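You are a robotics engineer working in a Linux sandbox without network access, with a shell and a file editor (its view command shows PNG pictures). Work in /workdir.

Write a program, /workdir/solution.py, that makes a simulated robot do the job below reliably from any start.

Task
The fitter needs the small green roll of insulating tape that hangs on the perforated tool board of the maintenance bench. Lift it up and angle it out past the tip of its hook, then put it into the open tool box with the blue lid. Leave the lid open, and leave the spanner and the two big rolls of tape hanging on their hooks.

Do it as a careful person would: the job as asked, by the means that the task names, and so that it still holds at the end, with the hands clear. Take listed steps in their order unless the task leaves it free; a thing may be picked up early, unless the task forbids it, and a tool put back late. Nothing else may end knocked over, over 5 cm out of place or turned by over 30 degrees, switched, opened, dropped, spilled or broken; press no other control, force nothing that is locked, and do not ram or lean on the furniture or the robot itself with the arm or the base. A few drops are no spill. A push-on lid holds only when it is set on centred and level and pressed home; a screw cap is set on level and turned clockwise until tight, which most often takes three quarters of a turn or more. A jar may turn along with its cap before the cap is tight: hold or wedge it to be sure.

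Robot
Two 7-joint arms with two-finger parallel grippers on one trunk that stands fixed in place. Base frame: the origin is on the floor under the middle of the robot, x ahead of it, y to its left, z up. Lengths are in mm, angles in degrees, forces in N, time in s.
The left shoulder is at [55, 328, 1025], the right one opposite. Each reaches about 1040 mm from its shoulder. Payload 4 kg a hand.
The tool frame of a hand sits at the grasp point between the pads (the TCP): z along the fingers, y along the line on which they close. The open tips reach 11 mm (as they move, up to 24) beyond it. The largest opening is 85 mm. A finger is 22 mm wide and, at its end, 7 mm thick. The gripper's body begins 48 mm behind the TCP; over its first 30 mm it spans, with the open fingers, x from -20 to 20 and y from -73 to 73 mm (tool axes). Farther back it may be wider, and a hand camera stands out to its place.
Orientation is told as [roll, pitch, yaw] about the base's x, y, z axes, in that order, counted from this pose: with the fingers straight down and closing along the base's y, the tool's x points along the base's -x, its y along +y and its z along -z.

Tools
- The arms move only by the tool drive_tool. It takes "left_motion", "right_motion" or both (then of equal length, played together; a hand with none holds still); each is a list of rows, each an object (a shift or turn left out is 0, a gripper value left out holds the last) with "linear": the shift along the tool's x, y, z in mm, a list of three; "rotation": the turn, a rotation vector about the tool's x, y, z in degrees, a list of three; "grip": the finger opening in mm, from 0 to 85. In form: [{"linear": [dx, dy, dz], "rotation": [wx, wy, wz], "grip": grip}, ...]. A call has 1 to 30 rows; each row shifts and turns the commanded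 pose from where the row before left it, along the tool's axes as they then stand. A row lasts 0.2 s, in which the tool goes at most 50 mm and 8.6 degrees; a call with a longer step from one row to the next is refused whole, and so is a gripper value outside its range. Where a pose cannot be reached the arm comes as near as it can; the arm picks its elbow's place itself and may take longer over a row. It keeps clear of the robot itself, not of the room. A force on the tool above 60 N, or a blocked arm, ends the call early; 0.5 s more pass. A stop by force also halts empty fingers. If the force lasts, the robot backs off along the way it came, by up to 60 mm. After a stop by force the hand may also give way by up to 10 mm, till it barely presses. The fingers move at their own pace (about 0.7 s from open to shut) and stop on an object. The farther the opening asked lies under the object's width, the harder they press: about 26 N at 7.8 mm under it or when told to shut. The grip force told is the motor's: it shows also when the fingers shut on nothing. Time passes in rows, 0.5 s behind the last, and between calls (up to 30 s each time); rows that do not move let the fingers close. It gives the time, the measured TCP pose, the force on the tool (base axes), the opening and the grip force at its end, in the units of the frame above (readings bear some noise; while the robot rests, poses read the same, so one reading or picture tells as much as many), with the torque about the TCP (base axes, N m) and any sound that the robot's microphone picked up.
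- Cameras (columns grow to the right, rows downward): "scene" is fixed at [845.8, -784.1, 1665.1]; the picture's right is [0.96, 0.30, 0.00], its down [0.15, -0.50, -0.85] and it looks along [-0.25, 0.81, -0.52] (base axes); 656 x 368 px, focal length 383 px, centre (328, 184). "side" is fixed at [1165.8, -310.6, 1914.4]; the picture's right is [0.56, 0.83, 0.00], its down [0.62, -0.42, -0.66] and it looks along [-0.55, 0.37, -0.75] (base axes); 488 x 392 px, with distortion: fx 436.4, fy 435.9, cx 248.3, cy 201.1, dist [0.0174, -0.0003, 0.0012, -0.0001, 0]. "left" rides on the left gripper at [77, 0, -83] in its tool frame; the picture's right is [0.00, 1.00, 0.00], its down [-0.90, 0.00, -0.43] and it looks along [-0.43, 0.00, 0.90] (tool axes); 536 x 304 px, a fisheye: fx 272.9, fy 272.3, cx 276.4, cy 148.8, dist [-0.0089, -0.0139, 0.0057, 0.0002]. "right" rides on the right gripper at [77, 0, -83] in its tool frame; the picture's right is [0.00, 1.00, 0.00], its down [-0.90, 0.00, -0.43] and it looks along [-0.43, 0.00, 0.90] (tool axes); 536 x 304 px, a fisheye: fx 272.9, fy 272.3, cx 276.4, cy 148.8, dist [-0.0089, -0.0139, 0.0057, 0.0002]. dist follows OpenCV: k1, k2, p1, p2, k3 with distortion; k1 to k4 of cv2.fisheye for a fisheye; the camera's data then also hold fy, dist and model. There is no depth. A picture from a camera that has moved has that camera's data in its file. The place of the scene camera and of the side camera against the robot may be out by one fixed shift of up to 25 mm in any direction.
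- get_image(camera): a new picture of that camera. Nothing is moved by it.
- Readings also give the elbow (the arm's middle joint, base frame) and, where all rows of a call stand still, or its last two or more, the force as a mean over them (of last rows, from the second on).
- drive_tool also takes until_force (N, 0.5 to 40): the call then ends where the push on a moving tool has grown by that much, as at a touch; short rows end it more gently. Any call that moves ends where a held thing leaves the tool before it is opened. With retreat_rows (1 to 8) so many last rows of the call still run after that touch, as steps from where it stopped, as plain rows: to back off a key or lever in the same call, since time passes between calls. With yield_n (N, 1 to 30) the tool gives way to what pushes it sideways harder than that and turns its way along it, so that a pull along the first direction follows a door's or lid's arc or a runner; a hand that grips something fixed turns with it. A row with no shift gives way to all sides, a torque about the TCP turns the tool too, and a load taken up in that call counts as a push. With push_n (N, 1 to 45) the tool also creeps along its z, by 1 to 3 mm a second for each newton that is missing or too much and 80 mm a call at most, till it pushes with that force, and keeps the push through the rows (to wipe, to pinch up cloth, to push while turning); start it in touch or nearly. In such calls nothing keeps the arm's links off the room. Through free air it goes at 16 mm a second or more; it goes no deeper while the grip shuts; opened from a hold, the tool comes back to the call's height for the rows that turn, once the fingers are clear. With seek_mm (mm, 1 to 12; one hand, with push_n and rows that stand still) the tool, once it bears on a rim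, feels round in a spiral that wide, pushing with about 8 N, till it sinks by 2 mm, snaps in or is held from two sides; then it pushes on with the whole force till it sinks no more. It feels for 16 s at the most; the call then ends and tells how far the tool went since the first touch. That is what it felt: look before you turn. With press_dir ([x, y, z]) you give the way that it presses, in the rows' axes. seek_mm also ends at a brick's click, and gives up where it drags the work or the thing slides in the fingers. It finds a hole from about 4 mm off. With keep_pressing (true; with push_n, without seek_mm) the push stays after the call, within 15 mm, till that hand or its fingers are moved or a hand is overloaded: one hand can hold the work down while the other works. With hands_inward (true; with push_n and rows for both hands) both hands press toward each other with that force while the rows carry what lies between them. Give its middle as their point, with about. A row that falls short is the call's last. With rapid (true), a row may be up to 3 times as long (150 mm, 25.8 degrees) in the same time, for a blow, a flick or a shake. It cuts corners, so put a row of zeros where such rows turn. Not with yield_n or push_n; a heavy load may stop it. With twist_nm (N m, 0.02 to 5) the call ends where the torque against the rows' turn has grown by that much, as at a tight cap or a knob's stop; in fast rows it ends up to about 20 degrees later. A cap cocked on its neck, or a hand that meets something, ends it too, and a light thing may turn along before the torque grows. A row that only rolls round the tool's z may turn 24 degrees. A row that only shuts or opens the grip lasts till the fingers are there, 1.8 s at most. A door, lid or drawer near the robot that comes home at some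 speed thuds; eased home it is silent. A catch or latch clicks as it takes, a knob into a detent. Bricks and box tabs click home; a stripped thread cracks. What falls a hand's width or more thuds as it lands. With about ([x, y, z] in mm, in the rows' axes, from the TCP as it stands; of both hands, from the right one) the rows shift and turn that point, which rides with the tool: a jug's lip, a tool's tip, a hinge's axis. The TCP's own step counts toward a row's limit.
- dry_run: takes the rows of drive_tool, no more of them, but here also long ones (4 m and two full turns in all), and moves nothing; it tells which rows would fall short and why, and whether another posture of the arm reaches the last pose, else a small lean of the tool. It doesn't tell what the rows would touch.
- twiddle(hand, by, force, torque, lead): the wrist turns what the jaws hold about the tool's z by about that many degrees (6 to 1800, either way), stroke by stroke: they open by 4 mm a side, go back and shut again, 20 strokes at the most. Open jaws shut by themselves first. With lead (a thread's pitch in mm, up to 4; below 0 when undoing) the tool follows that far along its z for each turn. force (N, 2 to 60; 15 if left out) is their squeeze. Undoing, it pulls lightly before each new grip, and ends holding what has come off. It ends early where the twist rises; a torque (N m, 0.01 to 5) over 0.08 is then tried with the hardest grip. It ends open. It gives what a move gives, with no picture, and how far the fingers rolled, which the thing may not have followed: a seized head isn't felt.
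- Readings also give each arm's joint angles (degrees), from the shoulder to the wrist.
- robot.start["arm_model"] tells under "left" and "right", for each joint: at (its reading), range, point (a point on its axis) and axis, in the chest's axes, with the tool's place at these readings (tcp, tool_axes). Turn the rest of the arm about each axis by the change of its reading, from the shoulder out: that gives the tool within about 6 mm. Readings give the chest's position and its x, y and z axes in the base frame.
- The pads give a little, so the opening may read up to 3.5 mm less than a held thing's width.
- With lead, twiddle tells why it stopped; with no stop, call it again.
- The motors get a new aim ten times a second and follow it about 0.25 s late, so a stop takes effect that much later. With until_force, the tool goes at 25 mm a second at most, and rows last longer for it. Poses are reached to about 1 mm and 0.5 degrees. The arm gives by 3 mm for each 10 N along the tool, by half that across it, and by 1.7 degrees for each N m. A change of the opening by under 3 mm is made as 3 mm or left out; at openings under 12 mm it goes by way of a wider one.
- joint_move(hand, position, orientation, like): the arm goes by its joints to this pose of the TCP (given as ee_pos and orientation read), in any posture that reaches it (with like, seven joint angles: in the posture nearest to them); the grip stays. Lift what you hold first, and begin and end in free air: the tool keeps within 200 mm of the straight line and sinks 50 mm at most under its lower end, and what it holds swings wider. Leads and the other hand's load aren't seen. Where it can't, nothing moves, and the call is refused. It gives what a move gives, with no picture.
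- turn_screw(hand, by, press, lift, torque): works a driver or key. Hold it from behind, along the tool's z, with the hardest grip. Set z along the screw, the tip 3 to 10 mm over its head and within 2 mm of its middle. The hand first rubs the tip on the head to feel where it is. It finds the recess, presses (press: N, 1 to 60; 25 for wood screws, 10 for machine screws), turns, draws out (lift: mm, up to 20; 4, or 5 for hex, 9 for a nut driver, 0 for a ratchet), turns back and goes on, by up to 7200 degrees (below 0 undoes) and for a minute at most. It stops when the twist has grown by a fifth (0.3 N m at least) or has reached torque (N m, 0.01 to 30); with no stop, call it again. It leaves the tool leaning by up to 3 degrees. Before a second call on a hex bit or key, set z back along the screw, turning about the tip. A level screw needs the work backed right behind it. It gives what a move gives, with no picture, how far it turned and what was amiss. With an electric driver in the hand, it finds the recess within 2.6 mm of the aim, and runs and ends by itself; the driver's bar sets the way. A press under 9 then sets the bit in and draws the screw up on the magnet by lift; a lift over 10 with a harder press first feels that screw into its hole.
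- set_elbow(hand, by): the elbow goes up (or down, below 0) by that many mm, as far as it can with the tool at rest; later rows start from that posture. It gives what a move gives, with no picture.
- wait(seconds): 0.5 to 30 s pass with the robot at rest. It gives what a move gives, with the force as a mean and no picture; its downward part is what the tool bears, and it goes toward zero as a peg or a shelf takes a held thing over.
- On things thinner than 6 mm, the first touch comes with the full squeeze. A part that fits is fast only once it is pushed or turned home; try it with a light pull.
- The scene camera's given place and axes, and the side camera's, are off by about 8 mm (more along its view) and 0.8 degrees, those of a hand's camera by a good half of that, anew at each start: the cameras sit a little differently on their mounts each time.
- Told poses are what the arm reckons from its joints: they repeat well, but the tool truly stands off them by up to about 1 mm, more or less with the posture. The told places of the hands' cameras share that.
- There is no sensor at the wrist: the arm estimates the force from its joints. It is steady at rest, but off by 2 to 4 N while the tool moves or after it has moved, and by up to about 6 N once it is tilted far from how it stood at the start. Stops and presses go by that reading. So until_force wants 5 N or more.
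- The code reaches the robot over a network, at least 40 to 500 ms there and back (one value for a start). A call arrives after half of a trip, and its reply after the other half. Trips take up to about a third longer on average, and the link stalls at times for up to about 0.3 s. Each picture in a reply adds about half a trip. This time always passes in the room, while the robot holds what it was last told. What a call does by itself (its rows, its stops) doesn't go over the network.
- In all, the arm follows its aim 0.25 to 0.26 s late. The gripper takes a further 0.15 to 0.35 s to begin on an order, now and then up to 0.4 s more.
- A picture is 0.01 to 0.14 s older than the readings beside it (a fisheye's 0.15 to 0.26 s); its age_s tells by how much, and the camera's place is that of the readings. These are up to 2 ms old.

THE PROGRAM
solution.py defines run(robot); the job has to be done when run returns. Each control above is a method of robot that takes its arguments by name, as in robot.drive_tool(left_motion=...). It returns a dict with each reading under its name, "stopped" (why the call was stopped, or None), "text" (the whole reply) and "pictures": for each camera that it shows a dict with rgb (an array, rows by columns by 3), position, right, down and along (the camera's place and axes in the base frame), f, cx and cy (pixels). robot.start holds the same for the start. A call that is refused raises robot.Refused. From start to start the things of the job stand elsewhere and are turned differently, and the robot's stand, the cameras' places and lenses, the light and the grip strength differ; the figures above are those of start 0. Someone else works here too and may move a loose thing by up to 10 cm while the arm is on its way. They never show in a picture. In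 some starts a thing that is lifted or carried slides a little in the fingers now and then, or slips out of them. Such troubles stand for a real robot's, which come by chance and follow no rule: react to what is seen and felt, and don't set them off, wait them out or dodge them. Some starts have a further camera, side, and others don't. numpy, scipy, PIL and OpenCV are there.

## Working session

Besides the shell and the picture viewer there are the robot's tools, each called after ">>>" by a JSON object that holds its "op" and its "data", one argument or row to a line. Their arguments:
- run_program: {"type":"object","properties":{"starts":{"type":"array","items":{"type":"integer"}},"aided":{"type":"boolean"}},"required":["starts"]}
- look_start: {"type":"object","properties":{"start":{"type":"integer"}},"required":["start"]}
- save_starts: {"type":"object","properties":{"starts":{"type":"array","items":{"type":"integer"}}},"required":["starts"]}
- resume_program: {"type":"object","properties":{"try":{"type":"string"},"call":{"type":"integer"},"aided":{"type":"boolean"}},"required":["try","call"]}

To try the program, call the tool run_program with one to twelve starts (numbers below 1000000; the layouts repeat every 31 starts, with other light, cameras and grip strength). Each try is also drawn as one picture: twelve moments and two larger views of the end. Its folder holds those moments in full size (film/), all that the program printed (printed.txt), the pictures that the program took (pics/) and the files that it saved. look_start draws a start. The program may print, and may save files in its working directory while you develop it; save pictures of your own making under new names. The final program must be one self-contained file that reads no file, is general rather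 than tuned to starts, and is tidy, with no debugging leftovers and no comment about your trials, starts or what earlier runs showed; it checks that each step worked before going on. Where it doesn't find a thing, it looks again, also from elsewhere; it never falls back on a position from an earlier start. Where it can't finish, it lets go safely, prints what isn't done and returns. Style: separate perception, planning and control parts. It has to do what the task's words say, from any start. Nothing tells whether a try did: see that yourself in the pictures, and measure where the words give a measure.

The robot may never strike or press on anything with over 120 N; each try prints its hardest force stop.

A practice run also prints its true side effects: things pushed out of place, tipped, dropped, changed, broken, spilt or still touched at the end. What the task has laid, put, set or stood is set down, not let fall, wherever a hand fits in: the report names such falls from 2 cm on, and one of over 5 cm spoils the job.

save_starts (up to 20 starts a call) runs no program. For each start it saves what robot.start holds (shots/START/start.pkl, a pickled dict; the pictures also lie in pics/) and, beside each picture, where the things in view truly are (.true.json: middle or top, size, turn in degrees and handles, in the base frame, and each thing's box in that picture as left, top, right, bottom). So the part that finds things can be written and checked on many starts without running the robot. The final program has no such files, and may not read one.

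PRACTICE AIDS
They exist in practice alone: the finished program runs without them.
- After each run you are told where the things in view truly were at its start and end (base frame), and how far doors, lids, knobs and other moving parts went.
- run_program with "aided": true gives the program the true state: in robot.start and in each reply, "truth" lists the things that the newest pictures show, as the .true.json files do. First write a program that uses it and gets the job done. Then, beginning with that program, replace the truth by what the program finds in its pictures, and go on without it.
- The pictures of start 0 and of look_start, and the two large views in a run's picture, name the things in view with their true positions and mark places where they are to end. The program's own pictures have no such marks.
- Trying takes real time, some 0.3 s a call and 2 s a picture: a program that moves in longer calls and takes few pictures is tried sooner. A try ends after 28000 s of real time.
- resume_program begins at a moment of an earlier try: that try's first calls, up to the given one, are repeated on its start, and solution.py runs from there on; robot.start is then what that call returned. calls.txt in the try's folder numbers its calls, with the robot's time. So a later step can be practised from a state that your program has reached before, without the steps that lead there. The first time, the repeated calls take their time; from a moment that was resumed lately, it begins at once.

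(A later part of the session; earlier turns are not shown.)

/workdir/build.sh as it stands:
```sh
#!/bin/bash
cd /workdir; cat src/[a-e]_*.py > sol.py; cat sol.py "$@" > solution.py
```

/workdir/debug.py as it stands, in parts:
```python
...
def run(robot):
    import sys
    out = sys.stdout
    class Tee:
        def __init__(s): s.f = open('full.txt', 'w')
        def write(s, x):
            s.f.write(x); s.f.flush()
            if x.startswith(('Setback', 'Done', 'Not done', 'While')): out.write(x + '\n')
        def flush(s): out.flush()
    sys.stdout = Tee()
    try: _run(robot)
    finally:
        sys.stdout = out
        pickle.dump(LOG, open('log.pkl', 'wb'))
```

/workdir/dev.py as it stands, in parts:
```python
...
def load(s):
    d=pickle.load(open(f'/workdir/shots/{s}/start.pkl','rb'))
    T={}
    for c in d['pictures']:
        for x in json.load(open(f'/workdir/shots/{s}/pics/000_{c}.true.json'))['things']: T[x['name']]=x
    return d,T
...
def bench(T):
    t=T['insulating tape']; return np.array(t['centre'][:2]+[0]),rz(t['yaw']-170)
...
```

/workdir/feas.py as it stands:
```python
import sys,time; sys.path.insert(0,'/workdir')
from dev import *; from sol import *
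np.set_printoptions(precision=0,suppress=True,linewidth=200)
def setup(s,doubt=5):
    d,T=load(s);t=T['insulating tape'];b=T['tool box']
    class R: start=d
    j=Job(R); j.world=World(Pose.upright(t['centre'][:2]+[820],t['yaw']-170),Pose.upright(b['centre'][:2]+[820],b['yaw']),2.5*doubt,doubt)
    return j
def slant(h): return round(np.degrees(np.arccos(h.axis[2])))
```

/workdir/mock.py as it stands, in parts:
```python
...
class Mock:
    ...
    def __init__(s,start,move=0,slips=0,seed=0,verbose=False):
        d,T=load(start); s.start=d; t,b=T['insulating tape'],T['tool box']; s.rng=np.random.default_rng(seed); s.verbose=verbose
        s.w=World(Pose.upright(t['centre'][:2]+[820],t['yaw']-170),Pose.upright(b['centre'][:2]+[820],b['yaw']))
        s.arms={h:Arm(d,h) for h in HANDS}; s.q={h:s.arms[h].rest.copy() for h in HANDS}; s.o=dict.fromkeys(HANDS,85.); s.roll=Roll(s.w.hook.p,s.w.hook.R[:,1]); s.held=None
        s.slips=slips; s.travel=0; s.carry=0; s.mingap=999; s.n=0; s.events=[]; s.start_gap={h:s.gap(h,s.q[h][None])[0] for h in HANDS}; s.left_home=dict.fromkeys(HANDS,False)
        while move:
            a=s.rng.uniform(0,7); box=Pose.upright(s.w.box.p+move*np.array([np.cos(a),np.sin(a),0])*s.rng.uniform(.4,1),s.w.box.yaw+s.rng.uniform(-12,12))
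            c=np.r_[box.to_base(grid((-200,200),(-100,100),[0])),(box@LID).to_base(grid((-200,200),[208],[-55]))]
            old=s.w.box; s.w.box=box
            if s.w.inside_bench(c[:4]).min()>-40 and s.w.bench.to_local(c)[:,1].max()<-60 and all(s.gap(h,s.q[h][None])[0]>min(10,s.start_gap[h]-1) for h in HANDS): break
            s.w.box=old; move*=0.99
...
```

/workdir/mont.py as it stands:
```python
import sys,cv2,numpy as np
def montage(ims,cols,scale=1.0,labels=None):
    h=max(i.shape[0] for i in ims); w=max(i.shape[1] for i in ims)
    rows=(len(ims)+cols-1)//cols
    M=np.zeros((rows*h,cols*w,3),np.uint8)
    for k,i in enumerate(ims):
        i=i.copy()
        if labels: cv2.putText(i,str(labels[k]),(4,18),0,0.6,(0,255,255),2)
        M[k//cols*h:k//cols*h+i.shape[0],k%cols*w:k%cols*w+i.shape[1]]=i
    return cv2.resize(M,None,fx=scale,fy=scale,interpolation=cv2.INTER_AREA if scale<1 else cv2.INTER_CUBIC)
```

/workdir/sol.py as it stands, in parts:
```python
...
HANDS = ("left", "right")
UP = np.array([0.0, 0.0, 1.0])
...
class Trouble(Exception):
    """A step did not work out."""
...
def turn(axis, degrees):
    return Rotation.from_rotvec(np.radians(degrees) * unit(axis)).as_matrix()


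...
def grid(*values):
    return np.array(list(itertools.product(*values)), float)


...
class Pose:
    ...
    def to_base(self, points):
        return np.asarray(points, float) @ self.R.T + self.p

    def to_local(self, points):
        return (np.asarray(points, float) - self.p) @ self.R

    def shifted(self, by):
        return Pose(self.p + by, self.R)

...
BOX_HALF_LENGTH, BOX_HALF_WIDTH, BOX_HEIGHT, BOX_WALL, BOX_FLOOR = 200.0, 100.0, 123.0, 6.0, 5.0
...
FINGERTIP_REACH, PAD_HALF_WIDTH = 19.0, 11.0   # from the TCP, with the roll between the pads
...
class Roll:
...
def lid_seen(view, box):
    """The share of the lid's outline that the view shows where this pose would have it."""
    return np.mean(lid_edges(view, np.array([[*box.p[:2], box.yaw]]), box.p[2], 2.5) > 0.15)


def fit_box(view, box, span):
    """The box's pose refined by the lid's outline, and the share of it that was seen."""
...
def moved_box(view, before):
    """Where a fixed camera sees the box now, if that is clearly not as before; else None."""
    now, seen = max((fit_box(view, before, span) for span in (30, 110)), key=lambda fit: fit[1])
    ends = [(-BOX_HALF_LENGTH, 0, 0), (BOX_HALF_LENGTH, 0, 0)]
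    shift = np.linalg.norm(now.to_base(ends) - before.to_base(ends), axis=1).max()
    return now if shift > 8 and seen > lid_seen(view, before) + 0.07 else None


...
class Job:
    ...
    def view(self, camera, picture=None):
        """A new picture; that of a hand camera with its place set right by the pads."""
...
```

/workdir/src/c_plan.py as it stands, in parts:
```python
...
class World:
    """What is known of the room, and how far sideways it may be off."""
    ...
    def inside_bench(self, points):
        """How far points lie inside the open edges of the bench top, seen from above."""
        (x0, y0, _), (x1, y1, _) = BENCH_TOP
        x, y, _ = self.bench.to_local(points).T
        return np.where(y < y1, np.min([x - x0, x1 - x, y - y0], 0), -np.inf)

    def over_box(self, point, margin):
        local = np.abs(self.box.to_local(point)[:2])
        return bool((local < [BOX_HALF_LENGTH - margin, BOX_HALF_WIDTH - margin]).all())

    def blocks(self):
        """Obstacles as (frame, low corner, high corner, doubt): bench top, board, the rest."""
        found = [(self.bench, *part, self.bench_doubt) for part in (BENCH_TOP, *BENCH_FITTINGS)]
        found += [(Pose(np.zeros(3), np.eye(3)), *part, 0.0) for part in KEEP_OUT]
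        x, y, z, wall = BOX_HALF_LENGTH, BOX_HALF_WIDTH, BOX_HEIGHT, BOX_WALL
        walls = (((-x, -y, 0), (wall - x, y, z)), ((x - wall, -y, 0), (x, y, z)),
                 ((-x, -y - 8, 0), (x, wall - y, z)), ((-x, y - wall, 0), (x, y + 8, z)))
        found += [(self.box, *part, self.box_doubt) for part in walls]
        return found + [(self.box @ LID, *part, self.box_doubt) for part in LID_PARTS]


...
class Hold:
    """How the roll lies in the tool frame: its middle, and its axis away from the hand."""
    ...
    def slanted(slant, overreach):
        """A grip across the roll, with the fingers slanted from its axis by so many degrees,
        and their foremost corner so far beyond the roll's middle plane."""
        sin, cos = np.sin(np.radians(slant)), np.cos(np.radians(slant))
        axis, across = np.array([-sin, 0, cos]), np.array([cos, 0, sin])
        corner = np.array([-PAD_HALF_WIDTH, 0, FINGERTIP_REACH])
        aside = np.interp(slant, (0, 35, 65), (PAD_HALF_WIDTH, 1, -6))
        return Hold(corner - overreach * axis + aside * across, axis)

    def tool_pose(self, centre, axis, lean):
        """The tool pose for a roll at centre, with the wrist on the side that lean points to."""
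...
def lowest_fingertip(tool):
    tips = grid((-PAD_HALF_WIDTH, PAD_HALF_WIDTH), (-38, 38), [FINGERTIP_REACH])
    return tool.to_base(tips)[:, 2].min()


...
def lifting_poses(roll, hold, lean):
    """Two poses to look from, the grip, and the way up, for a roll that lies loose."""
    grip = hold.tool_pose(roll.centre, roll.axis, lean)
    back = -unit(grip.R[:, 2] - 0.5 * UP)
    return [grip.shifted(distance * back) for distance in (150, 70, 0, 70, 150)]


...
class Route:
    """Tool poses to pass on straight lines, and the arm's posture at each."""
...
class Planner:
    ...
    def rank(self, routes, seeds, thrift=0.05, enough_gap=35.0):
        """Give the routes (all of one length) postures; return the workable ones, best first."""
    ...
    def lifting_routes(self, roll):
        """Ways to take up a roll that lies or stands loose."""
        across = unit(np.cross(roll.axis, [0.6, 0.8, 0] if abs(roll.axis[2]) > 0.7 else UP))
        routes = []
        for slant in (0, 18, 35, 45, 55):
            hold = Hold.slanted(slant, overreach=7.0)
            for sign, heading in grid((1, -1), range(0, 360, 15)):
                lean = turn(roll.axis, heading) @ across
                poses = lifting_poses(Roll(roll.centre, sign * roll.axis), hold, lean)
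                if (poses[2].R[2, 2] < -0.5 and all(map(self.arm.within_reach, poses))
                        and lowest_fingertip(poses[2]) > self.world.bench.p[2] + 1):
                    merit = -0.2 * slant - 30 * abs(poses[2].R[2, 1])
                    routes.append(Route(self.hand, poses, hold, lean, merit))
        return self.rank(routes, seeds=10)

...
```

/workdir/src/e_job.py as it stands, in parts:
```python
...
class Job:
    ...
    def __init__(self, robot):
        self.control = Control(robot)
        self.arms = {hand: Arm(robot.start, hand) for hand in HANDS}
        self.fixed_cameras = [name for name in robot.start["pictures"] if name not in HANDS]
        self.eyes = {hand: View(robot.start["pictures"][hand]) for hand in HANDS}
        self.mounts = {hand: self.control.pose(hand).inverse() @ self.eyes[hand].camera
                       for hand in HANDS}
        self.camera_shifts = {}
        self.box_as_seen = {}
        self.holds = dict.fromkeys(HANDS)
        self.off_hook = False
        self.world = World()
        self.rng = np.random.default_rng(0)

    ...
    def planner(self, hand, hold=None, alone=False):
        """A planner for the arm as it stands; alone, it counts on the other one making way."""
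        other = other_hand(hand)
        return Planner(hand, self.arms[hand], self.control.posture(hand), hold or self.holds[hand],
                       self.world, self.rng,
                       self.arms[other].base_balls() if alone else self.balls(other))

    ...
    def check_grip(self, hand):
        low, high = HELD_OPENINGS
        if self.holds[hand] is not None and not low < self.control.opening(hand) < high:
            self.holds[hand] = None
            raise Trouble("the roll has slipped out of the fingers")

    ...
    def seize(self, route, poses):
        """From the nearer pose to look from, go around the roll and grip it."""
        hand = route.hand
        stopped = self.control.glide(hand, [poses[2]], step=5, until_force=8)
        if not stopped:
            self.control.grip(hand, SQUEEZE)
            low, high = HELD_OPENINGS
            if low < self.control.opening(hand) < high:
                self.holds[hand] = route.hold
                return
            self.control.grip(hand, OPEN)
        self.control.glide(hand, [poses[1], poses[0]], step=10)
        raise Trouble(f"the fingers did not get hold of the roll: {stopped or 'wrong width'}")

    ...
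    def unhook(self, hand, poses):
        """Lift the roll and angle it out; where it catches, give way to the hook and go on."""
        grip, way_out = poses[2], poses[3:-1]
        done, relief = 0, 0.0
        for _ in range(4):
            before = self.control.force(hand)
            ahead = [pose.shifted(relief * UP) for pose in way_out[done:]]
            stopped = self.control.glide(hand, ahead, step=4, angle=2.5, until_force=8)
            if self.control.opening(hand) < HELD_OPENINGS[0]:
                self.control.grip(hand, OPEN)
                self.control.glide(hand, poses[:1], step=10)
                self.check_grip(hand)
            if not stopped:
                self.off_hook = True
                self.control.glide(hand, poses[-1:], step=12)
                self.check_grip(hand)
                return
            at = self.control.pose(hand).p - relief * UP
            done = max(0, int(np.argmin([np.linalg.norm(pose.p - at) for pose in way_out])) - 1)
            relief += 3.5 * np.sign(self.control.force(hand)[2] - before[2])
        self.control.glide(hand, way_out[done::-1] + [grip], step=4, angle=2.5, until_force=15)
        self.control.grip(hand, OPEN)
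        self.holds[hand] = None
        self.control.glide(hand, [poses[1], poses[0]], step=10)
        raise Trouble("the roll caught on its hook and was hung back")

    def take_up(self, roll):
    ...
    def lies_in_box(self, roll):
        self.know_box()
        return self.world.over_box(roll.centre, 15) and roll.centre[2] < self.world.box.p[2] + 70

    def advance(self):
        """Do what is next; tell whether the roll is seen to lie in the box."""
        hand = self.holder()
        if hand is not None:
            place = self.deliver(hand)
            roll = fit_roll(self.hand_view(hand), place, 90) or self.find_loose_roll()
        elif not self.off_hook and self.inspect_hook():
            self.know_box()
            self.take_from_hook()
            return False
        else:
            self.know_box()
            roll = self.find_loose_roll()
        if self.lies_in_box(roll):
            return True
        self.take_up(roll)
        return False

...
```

View /workdir/runs/009_start22/film.png

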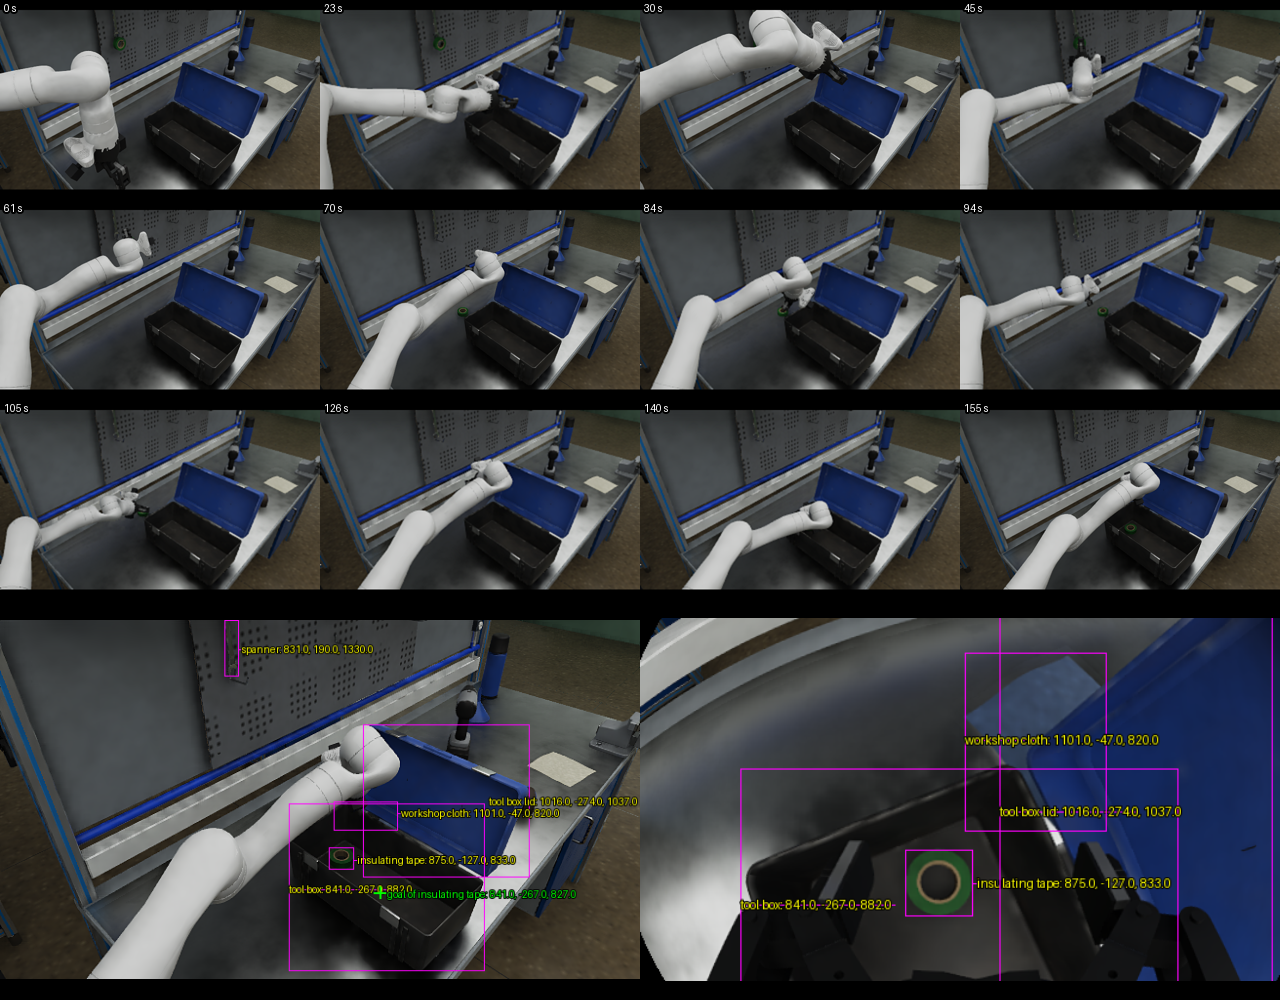

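```bash
cd /workdir; export OMP_NUM_THREADS=1; cat dev.py | head -30; cat > tmove.py <<'E'
import sys,pickle,glob
from feas import *
rng=np.random.default_rng(0)
for run in sorted(glob.glob(sys.argv[1])):
    s=int(run.split('start')[1]); j=setup(s%31); L=pickle.load(open(run+'/log.pkl','rb')); box=j.world.box; out=[]
    for e in L:
        st=e['stack']
        if 'box_has_moved' in st or ('lay' in st):
            j.control.readings=e['read']; v=j.view(e['cam'],e['pic']); ref,seen=fit_box(v,box,30)
            if e['cam'] in HANDS:
                d=np.linalg.norm(ref.to_base([(-200,0,0),(200,0,0)])-box.to_base([(-200,0,0),(200,0,0)]),axis=1).max()
                out.append('HAND seen %.2f at %.2f d %.0f moved %s'%(seen,lid_seen(v,box),d,moved_box(v,box) is not None)); ref=box
            hit=0
            for m in (20,50,100):
                a=rng.uniform(0,7); hit+=moved_box(v,ref.shifted(m*np.array([np.cos(a),np.sin(a),0]))) is not None
            out.append('%s %.2f %d/3'%(e['cam'][:2],seen,hit))
    print(s,' | '.join(out),flush=True)
E
timeout 570 python3 tmove.py 'runs/00[89]_*'
```

```text
import pickle,json,os,numpy as np,cv2
from mont import montage
def load(s):
    d=pickle.load(open(f'/workdir/shots/{s}/start.pkl','rb'))
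    T={}
    for c in d['pictures']:
        for x in json.load(open(f'/workdir/shots/{s}/pics/000_{c}.true.json'))['things']: T[x['name']]=x
    return d,T
def proj(p,X):
    X=np.atleast_2d(np.asarray(X,float))-p['position']
    x,y,z=X@np.asarray(p['right']),X@np.asarray(p['down']),X@np.asarray(p['along'])
    m=p.get('model'); fy=p.get('fy',p['f'])
    if m=='fisheye':
        r=np.hypot(x,y)+1e-9; t=np.arctan2(r,z); k=p['dist']
        td=t*(1+k[0]*t**2+k[1]*t**4+k[2]*t**6+k[3]*t**8); a,b=x/r*td,y/r*td
    else:
        z=np.where(z>1,z,np.nan)
        a,b=x/z,y/z
        if m:
            k=p['dist']; r2=a*a+b*b; g=1+k[0]*r2+k[1]*r2**2+k[4]*r2**3
            a,b=a*g+2*k[2]*a*b+k[3]*(r2+2*a*a), b*g+k[2]*(r2+2*b*b)+2*k[3]*a*b
    return np.c_[p['f']*a+p['cx'],fy*b+p['cy']]
def ray(p,uv):
    uv=np.atleast_2d(np.asarray(uv,float)); K=np.array([[p['f'],0,p['cx']],[0,p.get('fy',p['f']),p['cy']],[0,0,1]])
    m=p.get('model')
    if m=='fisheye': n=cv2.fisheye.undistortPoints(uv[:,None],K,np.asarray(p['dist']))[:,0]
    else: n=cv2.undistortPoints(uv[:,None],K,np.asarray(p.get('dist',np.zeros(5)),float))[:,0]
    d=n[:,:1]*p['right']+n[:,1:]*np.asarray(p['down'])+p['along']
    return d/np.linalg.norm(d,axis=1,keepdims=True)
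def bgr(p,g=1.0):
0 sc 0.90 3/3 | si 0.76 3/3 | sc 0.90 3/3 | si 0.81 3/3 | sc 0.90 3/3 | si 0.81 3/3 | HAND seen 0.16 at 0.09 d 28 moved True | le 0.16 3/3 | sc 0.90 3/3 | si 0.81 3/3
1 sc 0.60 3/3 | si 0.79 3/3 | sc 0.59 3/3 | si 0.79 3/3 | sc 0.59 3/3 | si 0.79 3/3 | sc 0.60 3/3 | si 0.79 3/3 | sc 0.60 3/3 | si 0.79 3/3 | sc 0.60 3/3 | si 0.79 3/3 | sc 0.59 3/3 | si 0.79 3/3 | HAND seen 0.19 at 0.10 d 19 moved True | le 0.19 3/3 | sc 0.59 2/3 | si 0.79 3/3
4 sc 0.79 3/3 | si 0.81 3/3 | sc 0.79 3/3 | si 0.83 3/3 | HAND seen 0.23 at 0.23 d 6 moved False | le 0.23 3/3 | sc 0.78 3/3 | si 0.79 3/3 | sc 0.80 3/3 | si 0.79 3/3 | sc 0.80 3/3 | si 0.79 3/3 | sc 0.50 3/3 | si 0.58 3/3 | HAND seen 0.24 at 0.25 d 5 moved False | ri 0.24 3/3 | sc 0.51 3/3 | si 0.59 3/3
10 sc 1.00 3/3 | si 0.98 3/3 | sc 1.00 3/3 | si 0.99 3/3 | sc 0.77 3/3 | si 0.99 3/3 | HAND seen 0.16 at 0.00 d 24 moved True | ri 0.16 2/3 | sc 0.77 3/3 | si 0.99 3/3
12 sc 0.90 3/3 | si 0.97 3/3 | sc 0.90 3/3 | si 0.97 3/3 | sc 0.59 3/3 | si 0.54 3/3 | HAND seen 0.26 at 0.16 d 11 moved True | ri 0.26 1/3 | sc 0.59 3/3 | si 0.54 3/3
13 sc 0.98 3/3 | si 0.94 3/3 | sc 0.98 3/3 | si 0.94 3/3 | sc 0.63 3/3 | si 0.77 3/3 | HAND seen 0.27 at 0.20 d 10 moved False | ri 0.27 2/3 | sc 0.65 3/3 | si 0.77 3/3
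17 sc 0.66 3/3 | si 0.64 3/3 | sc 0.66 3/3 | si 0.71 3/3 | sc 0.52 3/3 | si 0.52 3/3 | HAND seen 0.15 at 0.16 d 20 moved False | le 0.15 2/3 | sc 0.49 3/3 | si 0.53 3/3
22 sc 0.76 3/3 | si 0.83 3/3 | sc 0.93 3/3 | si 0.83 3/3 | sc 0.83 3/3 | si 0.83 3/3 | sc 0.89 3/3 | si 0.83 3/3 | sc 0.76 3/3 | si 0.83 3/3 | sc 0.76 3/3 | si 0.83 3/3 | sc 0.67 3/3 | si 0.83 3/3 | HAND seen 0.16 at 0.15 d 9 moved False | ri 0.16 3/3 | sc 0.66 3/3 | si 0.83 3/3
24 sc 1.00 3/3 | si 0.95 3/3 | sc 1.00 3/3 | si 0.95 3/3 | sc 0.70 3/3 | si 0.70 3/3 | HAND seen 0.25 at 0.24 d 15 moved False | le 0.25 3/3 | sc 0.70 3/3 | si 0.71 3/3
8 sc 0.99 3/3 | si 0.64 3/3 | sc 0.99 3/3 | si 0.65 3/3 | sc 0.88 3/3 | si 0.65 3/3 | HAND seen 0.15 at 0.07 d 15 moved True | ri 0.15 3/3 | sc 0.88 3/3 | si 0.63 3/3
9 sc 0.59 3/3 | si 0.94 3/3 | sc 0.59 3/3 | si 0.94 3/3 | sc 0.57 3/3 | si 0.94 3/3 | HAND seen 0.10 at 0.22 d 22 moved False | le 0.10 3/3 | sc 0.57 3/3 | si 0.94 3/3
```

```bash
cd /workdir; export OMP_NUM_THREADS=1; cp -r src old/src_v2; python3 - <<'E'
p='src/c_plan.py'; s=open(p).read()
s=s.replace('''    def blocks(self):''','''    def floor_under(self, point):
        return self.bench.p[2] + BOX_FLOOR * self.over_box(point, 0)

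    def blocks(self):''')
s=s.replace('''        """A grip across the roll, with the fingers slanted from its axis by so many degrees,
        and their foremost corner so far beyond the roll's middle plane."""
        sin, cos = np.sin(np.radians(slant)), np.cos(np.radians(slant))
        axis, across = np.array([-sin, 0, cos]), np.array([cos, 0, sin])
        corner = np.array([-PAD_HALF_WIDTH, 0, FINGERTIP_REACH])
        aside = np.interp(slant, (0, 35, 65), (PAD_HALF_WIDTH, 1, -6))
        return Hold(corner - overreach * axis + aside * across, axis)''','''        """A grip across the roll, with the fingers slanted from its axis by so many degrees
        (below 0 with the camera toward the roll's plane), and their foremost corner so far
        beyond the roll's middle plane."""
        sin, cos = abs(np.sin(np.radians(slant))), np.cos(np.radians(slant))
        axis, across = np.array([-sin, 0, cos]), np.array([cos, 0, sin])
        corner = np.array([-PAD_HALF_WIDTH, 0, FINGERTIP_REACH])
        aside = np.interp(abs(slant), (0, 35, 65), (PAD_HALF_WIDTH, 1, -6))
        mirror = [-1 if slant < 0 else 1, 1, 1]
        return Hold((corner - overreach * axis + aside * across) * mirror, axis * mirror)''')
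s=s.replace('''        routes = []
        for slant in (0, 18, 35, 45, 55):
            hold = Hold.slanted(slant, overreach=7.0)
            for sign, heading in grid((1, -1), range(0, 360, 15)):
                lean = turn(roll.axis, heading) @ across
                poses = lifting_poses(Roll(roll.centre, sign * roll.axis), hold, lean)
                if (poses[2].R[2, 2] < -0.5 and all(map(self.arm.within_reach, poses))
                        and lowest_fingertip(poses[2]) > self.world.bench.p[2] + 1):
                    merit = -0.2 * slant - 30 * abs(poses[2].R[2, 1])
                    routes.append(Route(self.hand, poses, hold, lean, merit))
        return self.rank(routes, seeds=10)''','''        floor, routes = self.world.floor_under(roll.centre), []
        for slant in (-25, -12, 0, 12, 24, 35, 45, 55, 62):
            hold = Hold.slanted(slant, overreach=7.0)
            for sign, heading in grid((1, -1), range(0, 360, 10)):
                lean = turn(roll.axis, heading) @ across
                poses = lifting_poses(Roll(roll.centre, sign * roll.axis), hold, lean)
                if (poses[2].R[2, 2] < -0.45 and all(map(self.arm.within_reach, poses))
                        and lowest_fingertip(poses[2]) > floor + 1):
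                    merit = -0.2 * abs(slant - 12) - 30 * abs(poses[2].R[2, 1])
                    routes.append(Route(self.hand, poses, hold, lean, merit))
        return self.rank(routes, seeds=8)''')
open(p,'w').write(s)
p='src/e_job.py'; s=open(p).read()
s=s.replace("        self.off_hook = False\n        self.world = World()","        self.off_hook = self.fallen = False\n        self.world = World()")
s=s.replace('''            self.holds[hand] = None
            raise Trouble("the roll has slipped''','''            self.holds[hand], self.fallen = None, True
            raise Trouble("the roll has slipped''')
s=s.replace('''        self.off_hook = True
        height = self.world.bench.p[2]
''','''        self.off_hook = True
        height = self.world.floor_under(roll.centre)
''')
s=s.replace('''                self.holds[hand] = route.hold
                return''','''                self.holds[hand], self.fallen = route.hold, False
                return''')
s=s.replace('''        """Do what is next; tell whether the roll is seen to lie in the box."""''','''        """Do what is next; tell whether the roll is seen to lie in the box. One that has
        fallen into the box is taken up and set down, if the hand gets at it."""''')
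s=s.replace('''        if self.lies_in_box(roll):
            return True
        self.take_up(roll)''','''        if self.lies_in_box(roll) and not self.fallen:
            return True
        self.fallen = False
        self.take_up(roll)''')
open(p,'w').write(s)
p='mock.py'; s=open(p).read()
s=s.replace("                a=s.rng.uniform(0,7)\n                s.roll=","                a=s.rng.uniform(0,7); c[2]+=3.5*(l.max()<0)\n                s.roll=")
open(p,'w').write(s)
E
./build.sh debug.py
python3 - <<'E'
from dev import *
print([s for s in range(40) if 'side' not in load(s)[0]['pictures']])
E
cat > tlift.py <<'E'
from feas import *
import pickle
rng=np.random.default_rng(int(sys.argv[1])); res=[]
for s in range(int(sys.argv[1]),31,2):
    j=setup(s,5); w=j.world; w.bench_doubt=5; out=[]
    a=w.bench.to_base([0,-110,0]); 
    for k in range(10):
        while True:
            c=a+rng.uniform()*(w.box.p-a)*0.8+np.r_[rng.normal(size=2)*70,9.5]; l=np.abs(w.box.to_local(c)[:2])-[200,100]
            if (l.max()>33 or l.max()<-37) and w.inside_bench(c)>10 and w.bench.to_local(c)[1]<5: break
        inb=l.max()<0; c[2]+=5*inb; roll=Roll(c,UP); R=[r for h in HANDS for r in j.planner(h,alone=True).lifting_routes(roll)]; R.sort(key=lambda r:-r.merit)
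        res.append((inb,bool(R)))
        sg=lambda r:np.degrees(np.arctan2(-r.hold.axis[0],r.hold.axis[2]))
        out.append(('B' if inb else '')+('%.0f/%.0f'%(sg(R[0]),R[0].gap) if R else 'NONE bench%s box%s reach %.0f'%(w.bench.to_local(c)[:2],w.box.to_local(c)[:2],min(np.linalg.norm(c[:2]-j.arms[h].points[1,:2]) for h in HANDS))))
    print(s,'; '.join(out),flush=True)
res=np.array(res); print('box',res[res[:,0],1].mean(),'bench',res[~res[:,0],1].mean())
E
(timeout 570 python3 tlift.py 0 > m0.txt 2>&1 &); timeout 570 python3 tlift.py 1 > m1.txt 2>&1; sleep 15; cat m0.txt m1.txt
```

```text
[]
0 NONE bench[-185. -212.] box[-155.  190.] reach 743; 35/15; NONE bench[-101. -299.] box[-55. 257.] reach 832; B35/5; NONE bench[ -87. -173.] box[-177.  294.] reach 824; 55/0; 24/2; NONE bench[-163. -304.] box[-61. 195.] reach 772; B35/5; NONE bench[-205. -280.] box[-92. 159.] reach 744
2 NONE bench[ -41. -177.] box[-184.  169.] reach 741; 24/30; NONE bench[  15. -241.] box[-100.  182.] reach 804; NONE bench[  43. -196.] box[-122.  230.] reach 826; NONE bench[  86. -106.] box[-174.  315.] reach 838; 45/8; NONE bench[   5. -164.] box[-170.  216.] reach 779; B0/17; 45/34; NONE bench[ -16. -274.] box[-89. 138.] reach 763
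4 NONE bench[  75. -103.] box[297. -63.] reach 857; NONE bench[ -5. -82.] box[282.  19.] reach 774; NONE bench[-81. -66.] box[265.  95.] reach 697; B24/13; NONE bench[ 109. -143.] box[ 275. -110.] reach 896; B55/7; B12/15; NONE bench[ 15. -85.] box[289.  -0.] reach 795; BNONE bench[ -26. -267.] box[106. -40.] reach 799; NONE bench[ -7. -99.] box[266.  14.] reach 775
6 NONE bench[-150. -308.] box[-147.  140.] reach 626; 55/10; -25/21; 24/38; 24/38; 35/27; -25/37; 24/37; 24/31; 24/36
8 BNONE bench[ -58. -261.] box[-116.  -18.] reach 757; B35/10; 55/28; BNONE bench[ -62. -292.] box[-85. -22.] reach 744; B24/14; NONE bench[ 104. -119.] box[-258.  144.] reach 924; 24/13; B35/3; NONE bench[ -51. -133.] box[-244.  -11.] reach 782; BNONE bench[ -50. -358.] box[-19. -10.] reach 740
10 24/40; 35/38; 35/39; 35/37; 55/25; 24/47; 35/38; 55/18; 12/39; 55/18
12 55/17; 35/23; NONE bench[-248. -358.] box[ 83. 150.] reach 583; 24/33; 35/44; B12/16; 45/27; NONE bench[-182. -320.] box[159. 156.] reach 658; 35/39; 55/26
14 NONE bench[  69. -202.] box[-142.  184.] reach 853; 45/48; B35/10; NONE bench[  25. -159.] box[-200.  164.] reach 797; NONE bench[  81. -233.] box[-109.  181.] reach 868; B12/20; -25/16; B24/10; B35/6; NONE bench[  92. -185.] box[-148.  212.] reach 868
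16 12/55; 55/16; -12/21; -12/27; 24/38; NONE bench[  -3. -358.] box[-103. -139.] reach 746; 35/52; 24/40; -12/21; 12/46
18 -25/39; B-25/8; B35/7; BNONE bench[-119. -435.] box[-71. -33.] reach 691; 55/12; NONE bench[  31. -264.] box[-200.  154.] reach 851; -25/13; 24/34; B35/9; -25/34
20 24/44; 45/37; -25/35; 24/61; NONE bench[  54. -414.] box[113. 159.] reach 816; 45/31; 45/29; 35/36; NONE bench[ -30. -422.] box[ 28. 156.] reach 733; NONE bench[ -14. -409.] box[ 45. 168.] reach 752
22 NONE bench[  -6. -186.] box[-250.  -23.] reach 832; NONE bench[ -58. -187.] box[-248.  -76.] reach 784; B35/5; 45/32; NONE bench[  24. -184.] box[-254.    6.] reach 860; 45/42; BNONE bench[ -14. -529.] box[ 93. -19.] reach 764; 55/26; BNONE bench[  11. -319.] box[-118.   -2.] reach 808; BNONE bench[ -43. -392.] box[-43. -53.] reach 742
24 35/33; 55/21; 24/34; B12/18; 35/24; 55/4; 12/38; 35/27; BNONE bench[ -29. -522.] box[ 44. -46.] reach 710; 55/16
26 35/48; NONE bench[ 156. -339.] box[-151. -136.] reach 968; 55/28; 55/13; 35/27; 45/57; 45/39; 45/70; 45/43; NONE bench[  48. -368.] box[ -40. -136.] reach 857
28 -25/24; -25/23; 12/36; -25/25; NONE bench[  27. -331.] box[-26. 222.] reach 761; -25/20; 12/36; NONE bench[  54. -354.] box[  9. 222.] reach 795; NONE bench[-120. -313.] box[-147.  137.] reach 620; NONE bench[ -36. -318.] box[-81. 189.] reach 698
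30 24/98; 35/38; 35/50; 35/61; 35/92; 24/92; 12/50; 45/50; 45/42; 35/35
box 0.6785714285714286 bench 0.696969696969697
1 24/45; 45/17; 35/34; 24/56; 24/44; 24/42; 35/45; 24/40; 24/48; 24/57
3 12/32; 35/18; 35/10; 35/66; 35/44; B12/7; 35/36; NONE bench[ -49. -417.] box[ -11. -164.] reach 765; 35/42; 24/57
5 B24/1; BNONE bench[-106. -281.] box[133. -62.] reach 697; BNONE bench[-179. -389.] box[66. 50.] reach 586; 24/36; 12/20; 24/15; NONE bench[  52. -334.] box[  18. -182.] reach 822; 12/7; B24/8; NONE bench[ -28. -220.] box[ 156. -158.] reach 749
7 24/44; 24/58; 12/53; B-12/6; 45/49; 35/46; 24/61; 45/26; 35/22; 35/39
9 12/45; -25/21; -25/25; 12/42; 24/39; 12/47; -25/24; 24/69; BNONE bench[  53. -458.] box[ 36. -44.] reach 766; 24/38
11 B24/21; 35/34; B-12/7; -25/24; 55/18; 24/43; 45/34; 45/30; 24/35; 35/61
13 55/28; 35/8; BNONE bench[-107. -384.] box[124.  59.] reach 703; 55/18; 45/29; 24/38; NONE bench[ -22. -306.] box[238.  72.] reach 809; B35/15; 45/35; 45/34
15 35/57; 35/40; 35/37; 24/46; 35/42; 24/36; 12/46; 24/34; 12/37; 24/34
17 12/33; NONE bench[-247. -207.] box[246. -59.] reach 397; -25/11; 12/34; -25/8; 0/36; -25/10; 12/34; 24/34; 12/34
19 45/34; 24/49; B35/10; 24/29; B24/10; 35/39; B35/9; 35/13; 24/2; 12/40
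21 NONE bench[ 113. -327.] box[  88. -211.] reach 883; NONE bench[  36. -365.] box[  44. -137.] reach 798; BNONE bench[ -42. -258.] box[146. -52.] reach 752; 24/2; BNONE bench[ -42. -392.] box[ 13. -62.] reach 716; BNONE bench[ -37. -295.] box[109. -59.] reach 753; BNONE bench[ -37. -321.] box[ 84. -61.] reach 743; NONE bench[ 106. -315.] box[  99. -203.] reach 880; 35/8; BNONE bench[ -78. -291.] box[111. -19.] reach 718
23 35/17; NONE bench[ -47. -341.] box[-235.  -56.] reach 792; 24/41; 24/34; 35/35; 45/12; 24/43; 35/5; 35/41; 24/51
25 -25/37; 24/62; 45/57; 45/6; 24/49; 35/37; 45/54; 55/19; 55/28; 45/46
27 NONE bench[  60. -245.] box[-133. -140.] reach 843; NONE bench[   3. -247.] box[ -76. -140.] reach 790; 12/47; -25/15; 24/45; 35/18; 35/48; 24/44; B-12/15; 24/35
29 B12/1; NONE bench[   8. -158.] box[  62. -200.] reach 847; NONE bench[  16. -260.] box[ -29. -154.] reach 829; B12/7; NONE bench[-112.  -54.] box[ 213. -150.] reach 698; 35/17; NONE bench[   3. -182.] box[  44. -183.] reach 842; 35/6; NONE bench[  28. -249.] box[ -26. -169.] reach 843; NONE bench[-10. -37.] box[ 175. -247.] reach 792
box 0.5909090909090909 bench 0.8671875
```

```bash
cd /workdir; export OMP_NUM_THREADS=1; python3 - <<'E'
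p='debug.py'; s=open(p).read()
s=s.replace("""    sys.stdout = Tee()
""","""    sys.stdout = Tee()
    import zlib
    if zlib.crc32(robot.start['pictures']['scene']['rgb'].tobytes()) % 2 and 'side' in robot.start['pictures']:
        del robot.start['pictures']['side']; print('NO SIDE')
""")
open(p,'w').write(s)
E
./build.sh debug.py; timeout 250 python3 mock.py 'slips=1,seed=1' 6 9 13 27 2>&1 | cut -c1-330
```

```text
6 1 OK  calls 35 travel 493 carry 1208 mingap 25 15s | take r sl 45 gap 44; slip to bench [-257. -291.] box [-239.   83.] flat; Setback: the roll has slipped out of the fingers.; take r sl 45 gap 19; lay r gap 21 tilt 16
9 1 FAIL calls 39 travel 567 carry 529 mingap 49 9s | take l sl 35 gap 45; slip to bench [ 113. -351.] box [ -30. -149.] rim; Setback: the roll has slipped out of the fingers.; Setback: the roll is out of reach.; Not done: the roll is not in the tool box (too many setbacks).
13 1 OK  calls 48 travel 810 carry 1452 mingap 19 14s | take r sl 55 gap 29; slip to bench [ -44. -202.] box [282. 168.] flat; Setback: the roll has slipped out of the fingers.; take r sl 55 gap 15; lay r gap 20 tilt 29
27 1 OK  calls 34 travel 389 carry 857 mingap 22 12s | take r sl 40 gap 44; slip to bench [ -30. -157.] box [ -46. -231.] flat; Setback: the roll has slipped out of the fingers.; take r sl 24 gap 34; lay r gap 18 tilt 0
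```

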